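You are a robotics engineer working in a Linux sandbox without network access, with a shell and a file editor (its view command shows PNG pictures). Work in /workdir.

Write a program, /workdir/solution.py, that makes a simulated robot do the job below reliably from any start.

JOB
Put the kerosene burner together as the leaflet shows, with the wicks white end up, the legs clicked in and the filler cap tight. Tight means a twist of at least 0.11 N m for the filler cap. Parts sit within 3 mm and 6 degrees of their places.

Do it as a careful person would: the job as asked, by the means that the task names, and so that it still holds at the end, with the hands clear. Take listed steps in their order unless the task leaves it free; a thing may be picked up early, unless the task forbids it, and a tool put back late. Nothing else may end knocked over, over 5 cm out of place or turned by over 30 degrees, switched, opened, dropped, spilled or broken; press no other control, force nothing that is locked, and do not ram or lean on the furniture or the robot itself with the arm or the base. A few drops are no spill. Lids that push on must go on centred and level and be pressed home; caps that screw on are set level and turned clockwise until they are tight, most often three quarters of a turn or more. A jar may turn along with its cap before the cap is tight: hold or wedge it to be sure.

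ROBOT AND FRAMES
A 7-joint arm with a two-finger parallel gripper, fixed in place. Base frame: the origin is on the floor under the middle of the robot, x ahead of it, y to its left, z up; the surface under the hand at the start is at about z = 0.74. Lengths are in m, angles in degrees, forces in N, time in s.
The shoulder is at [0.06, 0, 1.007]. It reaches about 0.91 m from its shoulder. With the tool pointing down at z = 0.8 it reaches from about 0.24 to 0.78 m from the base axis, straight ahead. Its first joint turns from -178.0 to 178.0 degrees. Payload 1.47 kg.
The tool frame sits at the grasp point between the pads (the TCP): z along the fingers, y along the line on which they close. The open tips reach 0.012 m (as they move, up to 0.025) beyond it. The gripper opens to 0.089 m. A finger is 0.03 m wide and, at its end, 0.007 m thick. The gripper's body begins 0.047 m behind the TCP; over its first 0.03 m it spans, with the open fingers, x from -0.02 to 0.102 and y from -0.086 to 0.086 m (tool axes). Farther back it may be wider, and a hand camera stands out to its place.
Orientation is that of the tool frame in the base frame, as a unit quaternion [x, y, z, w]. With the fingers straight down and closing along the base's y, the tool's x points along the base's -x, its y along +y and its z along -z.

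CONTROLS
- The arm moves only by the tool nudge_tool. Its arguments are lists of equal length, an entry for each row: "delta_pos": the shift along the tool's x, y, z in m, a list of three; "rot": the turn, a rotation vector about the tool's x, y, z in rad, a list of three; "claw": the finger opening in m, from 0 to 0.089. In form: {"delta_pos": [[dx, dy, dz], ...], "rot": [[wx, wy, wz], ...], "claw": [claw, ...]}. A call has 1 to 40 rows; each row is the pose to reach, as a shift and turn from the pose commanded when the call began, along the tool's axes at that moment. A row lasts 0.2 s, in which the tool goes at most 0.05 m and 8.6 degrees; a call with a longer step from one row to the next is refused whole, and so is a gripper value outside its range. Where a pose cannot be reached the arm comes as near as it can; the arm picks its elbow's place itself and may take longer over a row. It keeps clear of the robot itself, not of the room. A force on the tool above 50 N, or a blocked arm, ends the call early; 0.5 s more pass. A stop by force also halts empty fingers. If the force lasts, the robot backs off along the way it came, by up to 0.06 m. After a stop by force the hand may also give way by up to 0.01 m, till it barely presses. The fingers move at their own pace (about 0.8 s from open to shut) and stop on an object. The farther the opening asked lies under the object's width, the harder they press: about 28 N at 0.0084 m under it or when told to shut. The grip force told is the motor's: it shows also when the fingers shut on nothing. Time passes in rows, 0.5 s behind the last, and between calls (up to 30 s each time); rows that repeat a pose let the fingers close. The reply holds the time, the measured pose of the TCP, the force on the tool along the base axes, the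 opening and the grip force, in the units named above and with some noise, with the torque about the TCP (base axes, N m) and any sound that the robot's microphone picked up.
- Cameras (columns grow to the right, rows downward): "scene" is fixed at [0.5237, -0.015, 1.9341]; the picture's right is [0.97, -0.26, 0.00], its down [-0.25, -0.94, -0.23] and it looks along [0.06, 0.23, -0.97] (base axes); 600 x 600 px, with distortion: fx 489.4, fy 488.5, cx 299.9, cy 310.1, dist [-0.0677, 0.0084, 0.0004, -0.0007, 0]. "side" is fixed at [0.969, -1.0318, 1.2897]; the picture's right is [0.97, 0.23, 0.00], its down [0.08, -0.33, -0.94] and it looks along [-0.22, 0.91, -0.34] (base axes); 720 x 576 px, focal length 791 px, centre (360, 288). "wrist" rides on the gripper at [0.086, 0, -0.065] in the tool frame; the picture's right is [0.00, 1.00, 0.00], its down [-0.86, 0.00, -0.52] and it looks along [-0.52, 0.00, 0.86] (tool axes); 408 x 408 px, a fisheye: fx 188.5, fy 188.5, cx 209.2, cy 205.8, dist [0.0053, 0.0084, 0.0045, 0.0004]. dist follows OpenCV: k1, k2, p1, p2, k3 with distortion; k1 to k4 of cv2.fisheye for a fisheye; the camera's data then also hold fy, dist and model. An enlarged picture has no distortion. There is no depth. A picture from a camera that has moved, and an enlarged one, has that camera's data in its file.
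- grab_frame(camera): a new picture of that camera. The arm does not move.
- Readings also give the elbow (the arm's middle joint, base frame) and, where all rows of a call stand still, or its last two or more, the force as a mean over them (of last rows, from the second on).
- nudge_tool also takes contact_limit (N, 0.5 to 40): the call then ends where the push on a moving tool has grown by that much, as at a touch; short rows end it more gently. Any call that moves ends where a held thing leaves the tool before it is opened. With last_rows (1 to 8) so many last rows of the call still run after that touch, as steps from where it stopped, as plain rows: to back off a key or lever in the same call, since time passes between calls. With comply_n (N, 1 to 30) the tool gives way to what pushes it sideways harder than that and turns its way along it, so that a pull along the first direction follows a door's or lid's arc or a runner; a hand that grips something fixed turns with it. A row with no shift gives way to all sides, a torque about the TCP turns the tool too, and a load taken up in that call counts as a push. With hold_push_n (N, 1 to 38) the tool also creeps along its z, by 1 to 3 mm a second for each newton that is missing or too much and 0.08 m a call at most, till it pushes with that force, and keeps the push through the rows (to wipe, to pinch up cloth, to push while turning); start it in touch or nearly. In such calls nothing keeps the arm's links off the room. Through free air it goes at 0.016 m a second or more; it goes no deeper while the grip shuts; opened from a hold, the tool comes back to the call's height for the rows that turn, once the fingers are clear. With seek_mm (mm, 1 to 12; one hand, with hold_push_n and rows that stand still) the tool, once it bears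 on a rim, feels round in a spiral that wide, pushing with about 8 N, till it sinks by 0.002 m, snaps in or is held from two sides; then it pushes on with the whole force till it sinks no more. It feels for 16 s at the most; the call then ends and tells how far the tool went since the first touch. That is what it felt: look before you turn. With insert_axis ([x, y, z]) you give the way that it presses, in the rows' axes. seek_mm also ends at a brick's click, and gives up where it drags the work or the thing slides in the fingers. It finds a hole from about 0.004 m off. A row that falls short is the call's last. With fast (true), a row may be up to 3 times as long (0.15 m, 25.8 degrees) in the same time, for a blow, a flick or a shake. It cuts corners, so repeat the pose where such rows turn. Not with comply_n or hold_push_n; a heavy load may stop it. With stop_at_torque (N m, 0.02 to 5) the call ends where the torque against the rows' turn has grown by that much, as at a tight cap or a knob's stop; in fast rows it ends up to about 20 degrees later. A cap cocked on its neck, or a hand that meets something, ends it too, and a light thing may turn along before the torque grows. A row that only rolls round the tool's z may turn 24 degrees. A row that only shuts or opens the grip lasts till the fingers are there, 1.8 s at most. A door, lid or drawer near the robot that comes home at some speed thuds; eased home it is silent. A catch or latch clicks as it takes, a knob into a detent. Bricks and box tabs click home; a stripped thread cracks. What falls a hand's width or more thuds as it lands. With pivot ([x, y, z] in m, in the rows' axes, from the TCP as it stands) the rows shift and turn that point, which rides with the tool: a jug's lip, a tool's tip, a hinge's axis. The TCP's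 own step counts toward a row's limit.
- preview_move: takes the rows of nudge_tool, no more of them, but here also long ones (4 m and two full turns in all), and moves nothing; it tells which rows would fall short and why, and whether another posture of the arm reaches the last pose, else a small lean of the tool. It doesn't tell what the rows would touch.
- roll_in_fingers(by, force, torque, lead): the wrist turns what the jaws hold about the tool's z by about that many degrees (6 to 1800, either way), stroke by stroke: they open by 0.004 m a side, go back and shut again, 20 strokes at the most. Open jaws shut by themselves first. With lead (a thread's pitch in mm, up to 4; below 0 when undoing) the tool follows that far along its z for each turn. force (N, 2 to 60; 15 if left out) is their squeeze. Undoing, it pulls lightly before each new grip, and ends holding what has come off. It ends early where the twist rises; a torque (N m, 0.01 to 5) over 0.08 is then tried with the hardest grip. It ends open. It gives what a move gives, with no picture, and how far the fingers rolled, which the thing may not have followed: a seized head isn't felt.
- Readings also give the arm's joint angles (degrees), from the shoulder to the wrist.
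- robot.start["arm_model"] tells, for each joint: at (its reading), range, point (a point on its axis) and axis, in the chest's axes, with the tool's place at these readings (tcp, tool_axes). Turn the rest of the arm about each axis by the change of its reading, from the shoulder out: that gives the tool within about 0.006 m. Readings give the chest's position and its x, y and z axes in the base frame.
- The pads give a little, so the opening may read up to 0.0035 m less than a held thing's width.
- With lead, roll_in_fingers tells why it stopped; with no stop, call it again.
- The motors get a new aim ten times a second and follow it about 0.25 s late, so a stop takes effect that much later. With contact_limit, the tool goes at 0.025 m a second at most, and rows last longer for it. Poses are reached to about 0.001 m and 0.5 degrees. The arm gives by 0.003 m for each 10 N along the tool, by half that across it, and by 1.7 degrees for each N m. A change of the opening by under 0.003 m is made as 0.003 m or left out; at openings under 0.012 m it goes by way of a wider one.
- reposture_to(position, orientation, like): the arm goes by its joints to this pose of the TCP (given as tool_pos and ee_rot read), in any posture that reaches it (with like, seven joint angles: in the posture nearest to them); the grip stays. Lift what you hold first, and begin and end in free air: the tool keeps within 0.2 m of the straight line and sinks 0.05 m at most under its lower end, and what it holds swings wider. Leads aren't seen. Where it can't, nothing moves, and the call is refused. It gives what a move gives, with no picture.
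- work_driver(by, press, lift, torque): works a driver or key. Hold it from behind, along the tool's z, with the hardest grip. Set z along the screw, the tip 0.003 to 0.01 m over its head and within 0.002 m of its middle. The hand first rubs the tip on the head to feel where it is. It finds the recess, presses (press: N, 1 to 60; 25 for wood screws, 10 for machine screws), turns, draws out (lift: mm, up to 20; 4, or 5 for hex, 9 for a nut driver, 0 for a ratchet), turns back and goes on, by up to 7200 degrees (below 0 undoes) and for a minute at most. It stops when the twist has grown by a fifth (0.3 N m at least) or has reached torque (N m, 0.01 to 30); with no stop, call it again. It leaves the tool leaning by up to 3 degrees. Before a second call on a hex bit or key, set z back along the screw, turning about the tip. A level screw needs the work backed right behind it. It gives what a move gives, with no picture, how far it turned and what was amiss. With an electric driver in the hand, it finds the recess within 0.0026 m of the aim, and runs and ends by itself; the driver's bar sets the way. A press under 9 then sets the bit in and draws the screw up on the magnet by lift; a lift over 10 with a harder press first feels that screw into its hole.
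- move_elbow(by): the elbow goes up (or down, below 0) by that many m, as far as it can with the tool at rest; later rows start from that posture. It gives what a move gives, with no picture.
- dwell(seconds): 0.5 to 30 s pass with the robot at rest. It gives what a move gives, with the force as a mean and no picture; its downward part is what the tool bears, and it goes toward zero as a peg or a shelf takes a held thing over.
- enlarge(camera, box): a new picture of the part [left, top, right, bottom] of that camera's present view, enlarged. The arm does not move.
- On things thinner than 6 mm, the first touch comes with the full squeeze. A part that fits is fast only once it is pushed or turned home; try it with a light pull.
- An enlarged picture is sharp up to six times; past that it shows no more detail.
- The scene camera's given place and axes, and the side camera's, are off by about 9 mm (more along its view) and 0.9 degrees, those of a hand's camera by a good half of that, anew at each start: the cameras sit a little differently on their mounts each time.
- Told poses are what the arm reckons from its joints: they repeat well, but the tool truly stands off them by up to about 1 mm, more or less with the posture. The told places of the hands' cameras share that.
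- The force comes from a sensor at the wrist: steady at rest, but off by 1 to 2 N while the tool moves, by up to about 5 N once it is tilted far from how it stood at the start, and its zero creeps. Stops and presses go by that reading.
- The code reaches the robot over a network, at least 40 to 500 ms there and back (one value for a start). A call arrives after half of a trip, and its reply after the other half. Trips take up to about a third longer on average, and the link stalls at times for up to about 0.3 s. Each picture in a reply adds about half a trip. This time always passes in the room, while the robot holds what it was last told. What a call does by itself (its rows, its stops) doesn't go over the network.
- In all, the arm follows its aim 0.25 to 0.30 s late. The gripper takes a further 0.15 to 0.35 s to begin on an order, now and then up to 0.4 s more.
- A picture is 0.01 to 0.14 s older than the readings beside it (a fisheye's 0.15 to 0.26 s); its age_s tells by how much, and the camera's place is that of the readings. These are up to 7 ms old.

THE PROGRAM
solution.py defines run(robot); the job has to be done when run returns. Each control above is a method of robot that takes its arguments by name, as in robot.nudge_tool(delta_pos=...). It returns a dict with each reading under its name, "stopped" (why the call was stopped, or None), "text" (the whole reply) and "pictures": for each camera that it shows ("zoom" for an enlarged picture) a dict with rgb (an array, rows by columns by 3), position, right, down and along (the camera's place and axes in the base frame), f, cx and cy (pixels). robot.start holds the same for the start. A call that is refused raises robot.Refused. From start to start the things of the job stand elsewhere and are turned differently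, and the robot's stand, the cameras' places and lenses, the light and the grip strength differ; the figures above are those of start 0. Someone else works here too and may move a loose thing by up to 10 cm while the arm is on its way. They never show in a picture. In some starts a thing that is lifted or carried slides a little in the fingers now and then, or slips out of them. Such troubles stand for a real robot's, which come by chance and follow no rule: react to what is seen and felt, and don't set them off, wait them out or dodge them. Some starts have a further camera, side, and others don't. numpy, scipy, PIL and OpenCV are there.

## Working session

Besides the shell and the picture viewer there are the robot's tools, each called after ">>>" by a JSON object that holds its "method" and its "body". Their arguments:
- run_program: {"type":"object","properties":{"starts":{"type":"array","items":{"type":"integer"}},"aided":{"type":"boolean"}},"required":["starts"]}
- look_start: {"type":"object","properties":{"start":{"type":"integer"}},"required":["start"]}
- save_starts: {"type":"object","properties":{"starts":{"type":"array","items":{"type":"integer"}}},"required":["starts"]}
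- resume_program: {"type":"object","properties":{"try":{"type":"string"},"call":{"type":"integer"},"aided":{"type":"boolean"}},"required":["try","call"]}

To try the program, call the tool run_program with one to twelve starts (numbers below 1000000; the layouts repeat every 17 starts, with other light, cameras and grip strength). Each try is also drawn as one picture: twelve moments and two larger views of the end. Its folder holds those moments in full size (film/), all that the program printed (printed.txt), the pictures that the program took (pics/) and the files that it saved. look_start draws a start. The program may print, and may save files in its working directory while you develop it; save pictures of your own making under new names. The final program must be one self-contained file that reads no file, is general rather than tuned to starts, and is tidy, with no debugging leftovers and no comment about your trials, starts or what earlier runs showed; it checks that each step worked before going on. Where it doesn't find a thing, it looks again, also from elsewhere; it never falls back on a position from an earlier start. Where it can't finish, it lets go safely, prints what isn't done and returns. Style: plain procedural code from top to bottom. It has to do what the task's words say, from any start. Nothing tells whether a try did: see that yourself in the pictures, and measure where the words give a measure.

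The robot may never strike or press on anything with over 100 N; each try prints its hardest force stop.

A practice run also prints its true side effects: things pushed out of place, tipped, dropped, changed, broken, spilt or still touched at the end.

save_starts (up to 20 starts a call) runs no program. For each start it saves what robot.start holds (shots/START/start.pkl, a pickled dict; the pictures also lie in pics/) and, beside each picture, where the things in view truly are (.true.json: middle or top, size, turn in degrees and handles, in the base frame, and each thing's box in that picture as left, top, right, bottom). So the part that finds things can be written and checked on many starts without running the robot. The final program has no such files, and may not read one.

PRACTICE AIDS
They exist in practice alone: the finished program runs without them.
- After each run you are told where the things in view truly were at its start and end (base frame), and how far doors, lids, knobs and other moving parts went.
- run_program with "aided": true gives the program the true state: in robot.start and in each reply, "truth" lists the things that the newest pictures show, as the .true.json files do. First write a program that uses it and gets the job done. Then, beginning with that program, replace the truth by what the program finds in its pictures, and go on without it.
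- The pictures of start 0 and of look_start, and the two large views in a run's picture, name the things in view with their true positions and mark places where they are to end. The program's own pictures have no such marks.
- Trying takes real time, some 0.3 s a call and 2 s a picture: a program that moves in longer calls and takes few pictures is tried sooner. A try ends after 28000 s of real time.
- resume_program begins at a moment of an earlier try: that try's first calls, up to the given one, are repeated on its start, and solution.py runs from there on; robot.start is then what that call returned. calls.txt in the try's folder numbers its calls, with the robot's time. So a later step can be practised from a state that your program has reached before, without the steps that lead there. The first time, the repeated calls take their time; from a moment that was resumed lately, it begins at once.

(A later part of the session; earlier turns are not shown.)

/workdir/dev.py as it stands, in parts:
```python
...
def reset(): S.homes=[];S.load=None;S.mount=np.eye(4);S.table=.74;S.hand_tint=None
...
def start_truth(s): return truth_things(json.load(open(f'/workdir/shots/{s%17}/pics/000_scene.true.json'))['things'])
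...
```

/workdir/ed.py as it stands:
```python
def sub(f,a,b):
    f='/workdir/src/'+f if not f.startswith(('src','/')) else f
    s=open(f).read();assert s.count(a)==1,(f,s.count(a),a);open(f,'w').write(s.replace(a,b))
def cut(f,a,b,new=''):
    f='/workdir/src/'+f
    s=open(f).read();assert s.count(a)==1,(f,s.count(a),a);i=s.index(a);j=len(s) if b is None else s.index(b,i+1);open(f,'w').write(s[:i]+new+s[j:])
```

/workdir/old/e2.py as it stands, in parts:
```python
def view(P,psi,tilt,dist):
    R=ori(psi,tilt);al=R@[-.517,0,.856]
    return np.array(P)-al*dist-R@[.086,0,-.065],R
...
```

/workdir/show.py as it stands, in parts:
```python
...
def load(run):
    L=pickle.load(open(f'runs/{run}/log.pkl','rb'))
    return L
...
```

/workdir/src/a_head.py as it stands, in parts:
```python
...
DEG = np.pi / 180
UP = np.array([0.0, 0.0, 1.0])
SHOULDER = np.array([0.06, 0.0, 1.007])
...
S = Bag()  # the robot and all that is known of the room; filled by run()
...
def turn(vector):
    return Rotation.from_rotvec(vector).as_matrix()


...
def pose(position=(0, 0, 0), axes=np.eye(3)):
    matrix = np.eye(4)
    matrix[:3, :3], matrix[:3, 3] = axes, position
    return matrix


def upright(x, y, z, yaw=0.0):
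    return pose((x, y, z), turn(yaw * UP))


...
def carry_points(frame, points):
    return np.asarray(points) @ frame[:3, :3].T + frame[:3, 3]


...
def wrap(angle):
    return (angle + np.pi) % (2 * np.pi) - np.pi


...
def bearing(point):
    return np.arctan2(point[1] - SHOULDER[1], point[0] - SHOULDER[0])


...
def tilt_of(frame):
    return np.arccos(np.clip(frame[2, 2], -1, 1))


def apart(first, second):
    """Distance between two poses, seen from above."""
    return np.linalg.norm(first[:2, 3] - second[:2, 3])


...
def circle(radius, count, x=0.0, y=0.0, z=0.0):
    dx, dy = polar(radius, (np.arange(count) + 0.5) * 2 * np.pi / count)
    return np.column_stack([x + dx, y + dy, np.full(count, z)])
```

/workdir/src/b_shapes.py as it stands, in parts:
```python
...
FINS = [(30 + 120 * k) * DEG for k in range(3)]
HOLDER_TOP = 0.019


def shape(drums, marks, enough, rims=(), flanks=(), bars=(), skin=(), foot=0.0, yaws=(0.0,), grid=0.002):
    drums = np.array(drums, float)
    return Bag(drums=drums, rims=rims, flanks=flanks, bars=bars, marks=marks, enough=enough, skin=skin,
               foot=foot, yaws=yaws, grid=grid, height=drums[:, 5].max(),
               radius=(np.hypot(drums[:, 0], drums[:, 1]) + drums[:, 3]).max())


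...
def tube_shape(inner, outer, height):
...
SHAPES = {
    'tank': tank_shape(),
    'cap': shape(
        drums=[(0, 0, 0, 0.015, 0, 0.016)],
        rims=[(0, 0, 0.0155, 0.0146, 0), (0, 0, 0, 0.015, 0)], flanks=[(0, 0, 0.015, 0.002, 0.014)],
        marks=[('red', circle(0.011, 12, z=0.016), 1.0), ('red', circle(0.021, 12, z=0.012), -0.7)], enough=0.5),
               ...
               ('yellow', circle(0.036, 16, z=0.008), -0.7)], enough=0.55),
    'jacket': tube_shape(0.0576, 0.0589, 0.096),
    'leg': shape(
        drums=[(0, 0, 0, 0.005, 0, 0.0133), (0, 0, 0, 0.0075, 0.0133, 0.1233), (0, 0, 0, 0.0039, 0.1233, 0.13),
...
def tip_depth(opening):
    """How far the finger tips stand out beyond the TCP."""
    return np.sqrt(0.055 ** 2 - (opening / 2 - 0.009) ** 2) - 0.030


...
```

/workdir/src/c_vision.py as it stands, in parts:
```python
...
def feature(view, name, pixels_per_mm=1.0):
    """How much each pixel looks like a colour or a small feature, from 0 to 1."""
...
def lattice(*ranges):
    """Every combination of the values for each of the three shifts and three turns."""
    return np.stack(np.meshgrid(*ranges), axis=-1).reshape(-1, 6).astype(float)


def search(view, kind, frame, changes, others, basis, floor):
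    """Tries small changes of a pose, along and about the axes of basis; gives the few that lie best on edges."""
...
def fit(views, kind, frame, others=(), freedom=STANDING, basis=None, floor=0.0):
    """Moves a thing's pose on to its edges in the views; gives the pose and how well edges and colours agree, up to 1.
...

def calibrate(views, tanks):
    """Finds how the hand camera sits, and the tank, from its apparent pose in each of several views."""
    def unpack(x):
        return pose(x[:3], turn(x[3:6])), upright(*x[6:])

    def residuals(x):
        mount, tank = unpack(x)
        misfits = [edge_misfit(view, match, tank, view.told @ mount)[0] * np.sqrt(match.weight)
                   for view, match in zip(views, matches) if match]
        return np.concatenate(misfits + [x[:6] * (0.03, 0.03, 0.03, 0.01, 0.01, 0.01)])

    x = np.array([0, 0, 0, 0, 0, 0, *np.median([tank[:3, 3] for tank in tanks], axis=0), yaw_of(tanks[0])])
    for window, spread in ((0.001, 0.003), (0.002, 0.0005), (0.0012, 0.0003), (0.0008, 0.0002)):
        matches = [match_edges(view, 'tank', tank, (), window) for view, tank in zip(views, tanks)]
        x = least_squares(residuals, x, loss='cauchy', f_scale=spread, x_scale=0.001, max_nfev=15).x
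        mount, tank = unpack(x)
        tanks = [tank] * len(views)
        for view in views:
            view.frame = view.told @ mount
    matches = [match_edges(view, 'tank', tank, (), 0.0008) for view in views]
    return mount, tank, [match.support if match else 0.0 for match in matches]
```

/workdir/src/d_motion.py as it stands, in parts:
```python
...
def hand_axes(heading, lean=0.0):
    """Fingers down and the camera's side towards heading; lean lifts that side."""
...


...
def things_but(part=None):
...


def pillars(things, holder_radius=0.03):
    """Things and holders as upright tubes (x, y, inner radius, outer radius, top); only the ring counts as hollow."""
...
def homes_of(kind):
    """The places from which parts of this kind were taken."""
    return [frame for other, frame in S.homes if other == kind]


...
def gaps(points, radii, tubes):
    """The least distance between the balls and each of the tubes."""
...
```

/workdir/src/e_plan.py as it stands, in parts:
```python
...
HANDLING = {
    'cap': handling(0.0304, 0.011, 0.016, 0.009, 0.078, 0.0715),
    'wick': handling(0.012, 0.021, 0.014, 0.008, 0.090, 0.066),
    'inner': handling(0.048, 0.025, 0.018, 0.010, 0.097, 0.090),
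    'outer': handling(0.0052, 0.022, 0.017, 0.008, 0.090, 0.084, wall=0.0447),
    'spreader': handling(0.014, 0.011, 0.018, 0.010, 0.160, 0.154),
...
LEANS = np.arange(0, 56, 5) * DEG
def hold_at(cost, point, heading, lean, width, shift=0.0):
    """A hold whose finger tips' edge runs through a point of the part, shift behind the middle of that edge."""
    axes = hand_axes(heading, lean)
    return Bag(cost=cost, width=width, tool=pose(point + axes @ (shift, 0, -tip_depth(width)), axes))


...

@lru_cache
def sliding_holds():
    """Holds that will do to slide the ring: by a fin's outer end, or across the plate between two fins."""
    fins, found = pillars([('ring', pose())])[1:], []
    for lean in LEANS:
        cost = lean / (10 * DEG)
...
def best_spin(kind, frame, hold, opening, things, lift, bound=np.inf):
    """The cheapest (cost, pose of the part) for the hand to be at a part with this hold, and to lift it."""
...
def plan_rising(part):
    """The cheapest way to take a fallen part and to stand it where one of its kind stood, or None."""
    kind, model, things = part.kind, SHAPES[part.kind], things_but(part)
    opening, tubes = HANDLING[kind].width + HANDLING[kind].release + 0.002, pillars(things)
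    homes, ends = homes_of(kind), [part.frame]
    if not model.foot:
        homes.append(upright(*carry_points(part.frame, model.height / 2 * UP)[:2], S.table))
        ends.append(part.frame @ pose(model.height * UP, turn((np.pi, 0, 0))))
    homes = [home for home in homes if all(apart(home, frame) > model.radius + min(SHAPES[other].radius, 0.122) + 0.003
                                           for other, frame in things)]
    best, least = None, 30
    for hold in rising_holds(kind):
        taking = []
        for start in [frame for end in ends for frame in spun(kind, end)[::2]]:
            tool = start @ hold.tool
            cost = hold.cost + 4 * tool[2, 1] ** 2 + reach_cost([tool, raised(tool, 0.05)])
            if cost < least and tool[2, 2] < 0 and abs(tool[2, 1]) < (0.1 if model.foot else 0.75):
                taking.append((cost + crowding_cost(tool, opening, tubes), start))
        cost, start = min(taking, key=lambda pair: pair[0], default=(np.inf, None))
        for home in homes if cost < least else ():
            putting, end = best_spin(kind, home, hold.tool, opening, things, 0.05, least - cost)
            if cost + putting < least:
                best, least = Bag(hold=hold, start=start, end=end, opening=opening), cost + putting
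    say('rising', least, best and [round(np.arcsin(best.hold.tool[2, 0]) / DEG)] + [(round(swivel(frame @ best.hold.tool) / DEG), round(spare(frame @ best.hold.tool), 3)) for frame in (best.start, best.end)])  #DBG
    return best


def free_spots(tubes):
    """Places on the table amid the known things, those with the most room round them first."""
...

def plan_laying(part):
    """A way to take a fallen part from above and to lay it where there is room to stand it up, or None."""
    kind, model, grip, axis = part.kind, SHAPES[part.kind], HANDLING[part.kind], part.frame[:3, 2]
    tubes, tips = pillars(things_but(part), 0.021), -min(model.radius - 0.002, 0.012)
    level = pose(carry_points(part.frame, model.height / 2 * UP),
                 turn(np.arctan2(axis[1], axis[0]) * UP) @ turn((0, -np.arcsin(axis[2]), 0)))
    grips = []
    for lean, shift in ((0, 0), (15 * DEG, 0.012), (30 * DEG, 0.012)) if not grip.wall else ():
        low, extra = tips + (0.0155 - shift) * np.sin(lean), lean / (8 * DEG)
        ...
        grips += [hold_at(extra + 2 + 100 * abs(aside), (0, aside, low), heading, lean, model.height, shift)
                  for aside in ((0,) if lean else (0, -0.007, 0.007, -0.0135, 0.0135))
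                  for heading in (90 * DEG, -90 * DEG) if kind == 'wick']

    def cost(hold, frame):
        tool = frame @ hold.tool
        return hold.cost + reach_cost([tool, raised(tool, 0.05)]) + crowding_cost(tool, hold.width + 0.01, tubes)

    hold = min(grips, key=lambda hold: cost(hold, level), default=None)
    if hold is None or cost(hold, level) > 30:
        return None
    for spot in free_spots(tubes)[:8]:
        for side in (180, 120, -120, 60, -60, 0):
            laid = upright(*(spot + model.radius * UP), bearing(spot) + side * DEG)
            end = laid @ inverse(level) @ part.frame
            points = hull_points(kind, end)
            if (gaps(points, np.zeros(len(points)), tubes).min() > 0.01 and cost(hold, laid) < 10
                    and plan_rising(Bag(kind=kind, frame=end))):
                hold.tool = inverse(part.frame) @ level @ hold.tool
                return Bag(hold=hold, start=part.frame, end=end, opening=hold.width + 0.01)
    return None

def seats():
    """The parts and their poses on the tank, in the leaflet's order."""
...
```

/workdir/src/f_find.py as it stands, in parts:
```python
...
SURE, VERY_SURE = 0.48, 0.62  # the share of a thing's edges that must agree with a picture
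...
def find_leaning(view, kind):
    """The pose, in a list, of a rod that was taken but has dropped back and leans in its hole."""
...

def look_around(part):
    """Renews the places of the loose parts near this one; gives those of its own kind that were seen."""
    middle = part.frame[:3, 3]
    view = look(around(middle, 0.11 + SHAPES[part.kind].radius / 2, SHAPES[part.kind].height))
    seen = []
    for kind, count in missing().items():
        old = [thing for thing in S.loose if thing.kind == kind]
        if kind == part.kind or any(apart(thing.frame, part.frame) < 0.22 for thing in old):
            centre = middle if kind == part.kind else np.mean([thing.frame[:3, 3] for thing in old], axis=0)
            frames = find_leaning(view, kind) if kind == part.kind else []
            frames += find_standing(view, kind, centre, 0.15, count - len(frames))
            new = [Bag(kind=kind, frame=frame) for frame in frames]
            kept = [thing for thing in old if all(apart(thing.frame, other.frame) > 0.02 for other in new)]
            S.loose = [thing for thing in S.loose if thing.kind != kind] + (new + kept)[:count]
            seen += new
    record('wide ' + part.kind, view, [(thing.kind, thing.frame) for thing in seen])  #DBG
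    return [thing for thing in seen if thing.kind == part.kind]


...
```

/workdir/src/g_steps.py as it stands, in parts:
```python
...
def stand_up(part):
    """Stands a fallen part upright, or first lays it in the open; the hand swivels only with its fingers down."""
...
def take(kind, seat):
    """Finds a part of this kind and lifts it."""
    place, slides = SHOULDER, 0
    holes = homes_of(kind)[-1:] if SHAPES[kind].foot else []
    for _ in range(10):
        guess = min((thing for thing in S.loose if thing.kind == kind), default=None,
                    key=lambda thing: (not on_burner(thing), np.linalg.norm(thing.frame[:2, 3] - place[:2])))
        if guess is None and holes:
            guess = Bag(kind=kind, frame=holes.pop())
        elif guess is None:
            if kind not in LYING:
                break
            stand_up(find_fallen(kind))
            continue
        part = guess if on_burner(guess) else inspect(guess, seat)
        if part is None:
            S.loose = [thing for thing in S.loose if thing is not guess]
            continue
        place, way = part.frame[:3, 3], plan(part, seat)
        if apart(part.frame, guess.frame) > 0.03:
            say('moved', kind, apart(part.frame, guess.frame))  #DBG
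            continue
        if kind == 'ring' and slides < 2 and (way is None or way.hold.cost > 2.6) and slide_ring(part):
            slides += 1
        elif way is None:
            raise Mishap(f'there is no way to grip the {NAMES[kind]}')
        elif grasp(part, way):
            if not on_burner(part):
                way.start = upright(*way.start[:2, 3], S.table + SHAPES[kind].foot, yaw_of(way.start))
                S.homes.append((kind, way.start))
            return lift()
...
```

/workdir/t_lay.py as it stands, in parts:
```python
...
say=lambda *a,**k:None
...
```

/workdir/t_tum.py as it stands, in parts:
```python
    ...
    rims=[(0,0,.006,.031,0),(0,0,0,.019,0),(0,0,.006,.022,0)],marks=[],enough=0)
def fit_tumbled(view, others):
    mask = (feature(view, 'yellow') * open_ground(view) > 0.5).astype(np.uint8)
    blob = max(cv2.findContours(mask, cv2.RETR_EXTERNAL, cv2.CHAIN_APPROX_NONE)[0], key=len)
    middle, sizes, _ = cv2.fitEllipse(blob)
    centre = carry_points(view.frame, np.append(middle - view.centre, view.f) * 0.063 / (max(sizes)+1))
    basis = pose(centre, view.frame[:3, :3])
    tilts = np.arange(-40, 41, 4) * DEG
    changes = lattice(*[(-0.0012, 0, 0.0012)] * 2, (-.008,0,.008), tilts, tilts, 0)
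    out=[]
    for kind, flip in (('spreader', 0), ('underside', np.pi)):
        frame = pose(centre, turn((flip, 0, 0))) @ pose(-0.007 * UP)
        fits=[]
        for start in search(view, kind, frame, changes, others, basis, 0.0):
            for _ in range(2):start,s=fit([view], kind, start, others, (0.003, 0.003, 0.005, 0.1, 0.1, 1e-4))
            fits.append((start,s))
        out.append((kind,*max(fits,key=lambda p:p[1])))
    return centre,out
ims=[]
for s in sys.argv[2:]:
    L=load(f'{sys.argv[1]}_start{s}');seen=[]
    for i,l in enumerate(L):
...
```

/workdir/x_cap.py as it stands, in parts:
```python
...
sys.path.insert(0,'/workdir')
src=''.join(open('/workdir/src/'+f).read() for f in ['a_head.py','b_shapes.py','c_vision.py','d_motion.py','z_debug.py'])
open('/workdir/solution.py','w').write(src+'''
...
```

```bash
cd /workdir && python3 - <<'E'
from ed import *
sub('b_shapes.py','''    'jacket': tube_shape(0.0576, 0.0589, 0.096),
''','''    'underside': shape(
        drums=[(0, 0, 0, 0.019, 0, 0.003), (0, 0, 0, 0.0215, 0.003, 0.006), (0, 0, 0, 0.031, 0.006, 0.0085)],
        rims=[(0, 0, 0, 0.019, 0), (0, 0, 0.006, 0.022, 0), (0, 0, 0.006, 0.031, 0)], marks=[], enough=0),
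    'jacket': tube_shape(0.0576, 0.0589, 0.096),
''')
sub('b_shapes.py','''HOLDER_TOP = 0.019
''','''HOLDER_TOP = 0.019
DISC = np.array([0, 0, 0.007])  # the middle of the spreader's disc; 'underside' is the spreader seen from below
''')
sub('c_vision.py','''def calibrate(views, tanks):''','''def fit_tumbled(view, others):
    """The best (pose, agreement) of the spreader at any height and either side up, from the largest yellow patch."""
    yellow = (feature(view, 'yellow') > 0.5).astype(np.uint8)
    patch = max(cv2.findContours(yellow, cv2.RETR_EXTERNAL, cv2.CHAIN_APPROX_NONE)[0], key=cv2.contourArea, default=())
    if len(patch) < 60:
        return pose(), 0.0
    middle, sizes, _ = cv2.fitEllipse(patch)
    centre = carry_points(view.frame, np.append(middle - view.centre, view.f) * 0.064 / max(sizes))
    tilts = np.arange(-40, 41, 4) * DEG
    changes, fits = lattice(*[(-0.0012, 0, 0.0012)] * 2, (-0.008, 0, 0.008), tilts, tilts, 0), [(pose(), 0.0)]
    for kind, flip, doubt in (('spreader', 0, 0.07), ('underside', np.pi, -0.07)):
        rough = pose(centre, turn((flip, 0, 0))) @ pose(-DISC)
        for frame in search(view, kind, rough, changes, others, pose(centre, view.frame[:3, :3]), 0.0):
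            for _ in range(2):
                frame, support = fit([view], kind, frame, others, (0.003, 0.003, 0.005, 0.1, 0.1, 1e-4))
            fits.append((frame, support - doubt))
    return max(fits, key=lambda pair: pair[1])


def calibrate(views, tanks):''')
sub('f_find.py','''def look_around(part):''','''def find_tumbled(view, kind):
    """The pose, in a list, of a spreader that was dropped and rests on something or lies upside down."""
    if kind != 'spreader' or not homes_of(kind):
        return []
    frame, support = fit_tumbled(view, [thing for thing in things_but() if thing[0] != kind])
    say('  tumbled', support, tilt_of(frame) / DEG, (frame[2, 3] - S.table) * 1e3)  #DBG
    return [frame] if support > VERY_SURE and (tilt_of(frame) > 8 * DEG or frame[2, 3] > S.table + 0.005) else []


def look_around(part):''')
sub('f_find.py','''find_leaning(view, kind) if kind == part.kind else []''','''find_leaning(view, kind) + find_tumbled(view, kind) if kind == part.kind else []''')

sub('e_plan.py','''    return Bag(cost=cost, width=width, tool=pose(point + axes @ (shift, 0, -tip_depth(width)), axes))
''','''    return Bag(cost=cost, width=width, tool=pose(point + axes @ (shift, 0, -tip_depth(width)), axes), rest=pose())
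''')
sub('e_plan.py','''@lru_cache
def rising_holds(kind):
    """Holds that lean so far that they take a part as it lies, and then stand it up."""
    grip, model, found = HANDLING[kind], SHAPES[kind], []
''','''def flipping_holds():
    """Holds across the upturned spreader's disc that bring it to rest on its rim, so tilted that it falls knob up."""
    found = []
    for lean in np.radians([115, 110, 120, 125, -100, -95, -105]):
        way = np.sign(lean)
        hold = hold_at(len(found) / 4, DISC + 0.006 * hand_axes(0, lean)[:, 2], 0, lean, 0.062, -0.003 * way)
        hold.rest = pose(0.022 * UP, turn((0, 55 * DEG * way, 0)))
        found.append(hold)
    return found


@lru_cache
def rising_holds(kind):
    """Holds that lean so far that they take a part as it lies, and then stand it up."""
    if kind == 'spreader':
        return flipping_holds()
    grip, model, found = HANDLING[kind], SHAPES[kind], []
''')
cut('e_plan.py','''    opening, tubes = HANDLING[kind].width + HANDLING[kind].release + 0.002, pillars(things)''','''    homes = [home for home in homes if all(''','''    tubes, homes, ends, roll = pillars(things), homes_of(kind), [part.frame], 0.1
    if kind == 'spreader':
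        homes = [pose(spot) for spot in free_spots(tubes)[:6]]
    elif not model.foot:
        homes.append(upright(*carry_points(part.frame, model.height / 2 * UP)[:2], S.table))
        ends, roll = ends + [part.frame @ pose(model.height * UP, turn((np.pi, 0, 0)))], 0.75
''')
sub('e_plan.py','''        taking = []
''','''        opening, taking = hold.width + HANDLING[kind].release + 0.002, []
''')
sub('e_plan.py','''abs(tool[2, 1]) < (0.1 if model.foot else 0.75):''','''abs(tool[2, 1]) < roll:''')
sub('e_plan.py','''best_spin(kind, home, hold.tool, opening, things, 0.05, least - cost)
            if cost + putting < least:
                best, least = Bag(hold=hold, start=start, end=end, opening=opening), cost + putting''','''best_spin(kind, home, hold.rest @ hold.tool, opening, things, 0.05, least - cost)
            if cost + putting < least:
                best, least = Bag(hold=hold, start=start, end=end @ hold.rest, opening=opening), cost + putting''')
sub('e_plan.py','''"""The cheapest way to take a fallen part and to stand it where one of its kind stood, or None."""''','''"""The cheapest way to take a fallen part and to stand it up again, or None."""''')
cut('e_plan.py','def plan_laying(part):','''    def cost(hold, frame):
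        tool = frame @ hold.tool''','''def laying_holds(kind):
    """Holds from above on a fallen part, in a frame at its middle whose x points towards its top."""
    model, grip, found = SHAPES[kind], HANDLING[kind], []
    for lean in LEANS[:10:3] if not grip.wall else ():
        cost, shift = lean / (8 * DEG), 0.012 * (lean > 0)
        low = (0.0155 - shift) * np.sin(lean) - min(model.radius - 0.002, 0.012)
        for heading in (0, np.pi):
            if kind == 'spreader':
                found += [hold_at(cost + abs(askew) / 10, (0, 0, low), heading + askew * DEG, lean, 0.062, shift)
                          for askew in (0, -15, 15, -30, 30)]
            else:
                found += [hold_at(cost + 5 * abs(share), (share * model.height, 0, low), heading, lean, grip.width, shift)
                          for share in (0, -0.15, 0.15, -0.3, 0.3, -0.42, 0.42)]
            if kind == 'wick':
                found += [hold_at(cost + 2 + 100 * abs(aside), (0, aside, low), heading + 90 * DEG, lean, 0.055, shift)
                          for aside in ((0,) if lean else (0, -0.007, 0.007, -0.0135, 0.0135))]
    return found


def plan_laying(part):
    """A way to take a fallen part from above and to lay it where there is room to stand it up, or None."""
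    kind, model, axis = part.kind, SHAPES[part.kind], part.frame[:3, 2]
    middle, pitch, height = model.height / 2 * UP, -np.arcsin(axis[2]), model.radius
    if kind == 'spreader':
        middle, pitch, height = DISC, 0, 0.0165
    level = upright(*carry_points(part.frame, middle), np.arctan2(axis[1], axis[0])) @ pose(axes=turn((0, pitch, 0)))
    tubes = pillars(things_but(part), 0.021)

''')
sub('e_plan.py','''min(grips, key=lambda hold: cost(hold, level), default=None)''','''min(laying_holds(kind), key=lambda hold: cost(hold, level), default=None)''')
sub('e_plan.py','''(spot + model.radius * UP)''','''(spot + height * UP)''')
sub('e_plan.py','''                found += [hold_at(cost + 5 * abs(share), (share * model.height, 0, low), heading, lean, grip.width, shift)
                          for share in (0, -0.15, 0.15, -0.3, 0.3, -0.42, 0.42)]''','''                found += [hold_at(cost + 40 * abs(along), (along, 0, low), heading, lean, grip.width, shift)
                          for along in np.linspace(-0.42, 0.42, 7) * model.height]''')

sub('g_steps.py','''    holes = homes_of(kind)[-1:] if SHAPES[kind].foot else []
''','''    haunts = homes_of(kind)[-1:] if SHAPES[kind].foot else [S.tank] * (kind == 'spreader')
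''')
sub('g_steps.py','''        if guess is None and holes:
            guess = Bag(kind=kind, frame=holes.pop())''','''        if guess is None and haunts:
            guess = Bag(kind=kind, frame=haunts.pop())''')
sub('g_steps.py','''        if kind == 'ring' and slides < 2 and''','''        if tilt_of(part.frame) > 90 * DEG:
            stand_up(part)
        elif kind == 'ring' and slides < 2 and''')
E
sed -i 's/\bhaunts\b/hideouts/g' src/g_steps.py
cat > t_flip.py <<'E'
from show import *
import dev
dev.say=lambda *a,**k:None
B=pickle.load(open('boards.pkl','rb'))
rng=np.random.default_rng(int(sys.argv[1]));kind='spreader';n=dict(rise=0,lay=0,none=0);worst=0
for s in range(17):
    th=start_truth(s);reset();S.tank=dict(th)['tank'];S.reply={};S.board=B[s]
    S.camera=pose((.086,0,-.065),np.array([[0,1,0],[-.856,0,-.517],[-.517,0,.856]]).T)
    done=['cap','wick','inner','outer']
    S.fitted=[(k,t) for k,t in seats() if k in done]
    S.homes=[(k,f) for k,f in th if k in done+[kind]]
    S.loose=[Bag(kind=k,frame=f) for k,f in th if k not in done+['tank',kind]]
    tubes=pillars(things_but(),.021);home=dict(th)[kind][:2,3]
    for rep in range(3):
        while 1:
            c=home+rng.uniform(0,.6)*(S.tank[:2,3]-home)+rng.normal(0,.03,2)
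            F=upright(*c,.74+.0165,rng.uniform(0,7))@pose(axes=turn((0,150*DEG,0)))@pose(-DISC)
            P=carry_points(F,circle(.031,24,z=.007))
            if gaps(P,np.zeros(len(P)),tubes).min()>0 and apart(F,dict(th)['ring'])>.14:break
        p=Bag(kind=kind,frame=F);t=time.time()
        r='rise' if plan_rising(p) else 'lay' if plan_laying(p) else 'none';n[r]+=1;worst=max(worst,time.time()-t)
        if r=='none':print(s,'gap %.0f'%(1e3*gaps(P,np.zeros(len(P)),tubes).min()),'r %.2f'%np.linalg.norm(c-SHOULDER[:2]),'dir %.0f'%(wrap(np.arctan2(F[1,2],F[0,2])-bearing(F[:3,3]))/DEG),'%.1fs'%(time.time()-t),end='; ')
print(n,'worst %.1f s'%worst)
E
python3 t_flip.py 0 & python3 t_lay.py wick 1; wait
```

```text
0 gap 1 r 0.67 dir 68 0.3s; 0 gap 115 r 0.84 dir -89 0.3s; 1 gap 4 r 0.58 dir -115 0.3s; 2 gap 3 r 0.71 dir -53 0.5s; 3 gap 3 r 0.71 dir -60 0.5s; 4 gap 3 r 0.50 dir 100 0.6s; 4 gap 8 r 0.45 dir -36 0.6s; 5 gap 6 r 0.59 dir 103 0.6s; 5 gap 11 r 0.61 dir 134 0.6s; 6 gap 15 r 0.64 dir 25 0.6s; 9 gap 55 r 0.78 dir -22 0.5s; 12 gap 4 r 0.74 dir -56 0.3s; 12 gap 4 r 0.76 dir -67 0.3s; 12 gap 63 r 0.82 dir -24 0.3s; 13 gap 11 r 0.69 dir -116 0.3s; 14 gap 25 r 0.85 dir -113 0.3s; 14 gap 12 r 0.79 dir 55 0.5s; 15 gap 14 r 0.74 dir -43 0.3s; 16 gap 29 r 0.81 dir -72 0.3s; 16 gap 6 r 0.67 dir 45 0.3s; {'rise': 12, 'lay': 19, 'none': 20} worst 2.7 s
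Still running in the background as job /tmp/bash_jobs.1000/5fe67d6b323d (pid 11991).
```

```bash
cd /workdir; ls; ls /tmp/bash_jobs.1000/5fe67d6b323d; cat /tmp/bash_jobs.1000/5fe67d6b323d/rc; tail -20 /tmp/bash_jobs.1000/5fe67d6b323d/stdout; tail -5 /tmp/bash_jobs.1000/5fe67d6b323d/stderr; ps aux | grep python | head
```

```text
boards.pkl
build.py
c1.py
cal.pkl
dev.py
ed.py
geo.py
lib0.py
mont.py
o1
o2
old
pics
runs
shots
show.py
skin_leg.npy
skin_wick.npy
solution.py
src
start0
strips.pkl
t_a.py
t_a2.py
t_a3.py
t_a4.py
t_b.py
t_band.py
t_bench.py
t_c.py
t_cal.py
t_cal2.py
t_cal3.py
t_feat.py
t_flip.py
t_foot.py
t_lay.py
t_leaf.py
t_lean.py
t_lean2.py
t_lie.py
t_lie2.py
t_lie3.py
t_lie4.py
t_lie5.py
t_load.py
t_mem.py
t_ml.py
t_moves.py
t_near.py
t_np.py
t_ov.py
t_pin.py
t_plan.py
t_prof.py
t_rise.py
t_rise2.py
t_sc.py
t_skin.py
t_sum.py
t_sur.py
t_sw.py
t_true.py
t_tum.py
t_v.py
t_wr.py
t_x.py
v
x1.pkl
x2.pkl
x_cap.py
x_drop.py
x_drop2.py
x_drop3.py
x_drop4.py
x_lay.py
x_sweep.py
x_topple.py
pid
stderr
stdout
waiter
0 gap 1 r 0.67 dir 68 0.3s; 0 gap 115 r 0.84 dir -89 0.3s; 1 gap 4 r 0.58 dir -115 0.3s; 2 gap 3 r 0.71 dir -53 0.5s; 3 gap 3 r 0.71 dir -60 0.5s; 4 gap 3 r 0.50 dir 100 0.6s; 4 gap 8 r 0.45 dir -36 0.6s; 5 gap 6 r 0.59 dir 103 0.6s; 5 gap 11 r 0.61 dir 134 0.6s; 6 gap 15 r 0.64 dir 25 0.6s; 9 gap 55 r 0.78 dir -22 0.5s; 12 gap 4 r 0.74 dir -56 0.3s; 12 gap 4 r 0.76 dir -67 0.3s; 12 gap 63 r 0.82 dir -24 0.3s; 13 gap 11 r 0.69 dir -116 0.3s; 14 gap 25 r 0.85 dir -113 0.3s; 14 gap 12 r 0.79 dir 55 0.5s; 15 gap 14 r 0.74 dir -43 0.3s; 16 gap 29 r 0.81 dir -72 0.3s; 16 gap 6 r 0.67 dir 45 0.3s; {'rise': 12, 'lay': 19, 'none': 20} worst 2.7 s
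agent    12025  0.0  0.0   4320  2672 ?        S    17:32   0:00 grep pythoncat: /tmp/bash_jobs.1000/5fe67d6b323d/rc: No such file or directory
```

```bash
cd /workdir; wc -l src/*
```

```text
   95 src/a_head.py
  178 src/b_shapes.py
  462 src/c_vision.py
  276 src/d_motion.py
  283 src/e_plan.py
  285 src/f_find.py
  375 src/g_steps.py
   39 src/z_debug.py
 1993 total
```

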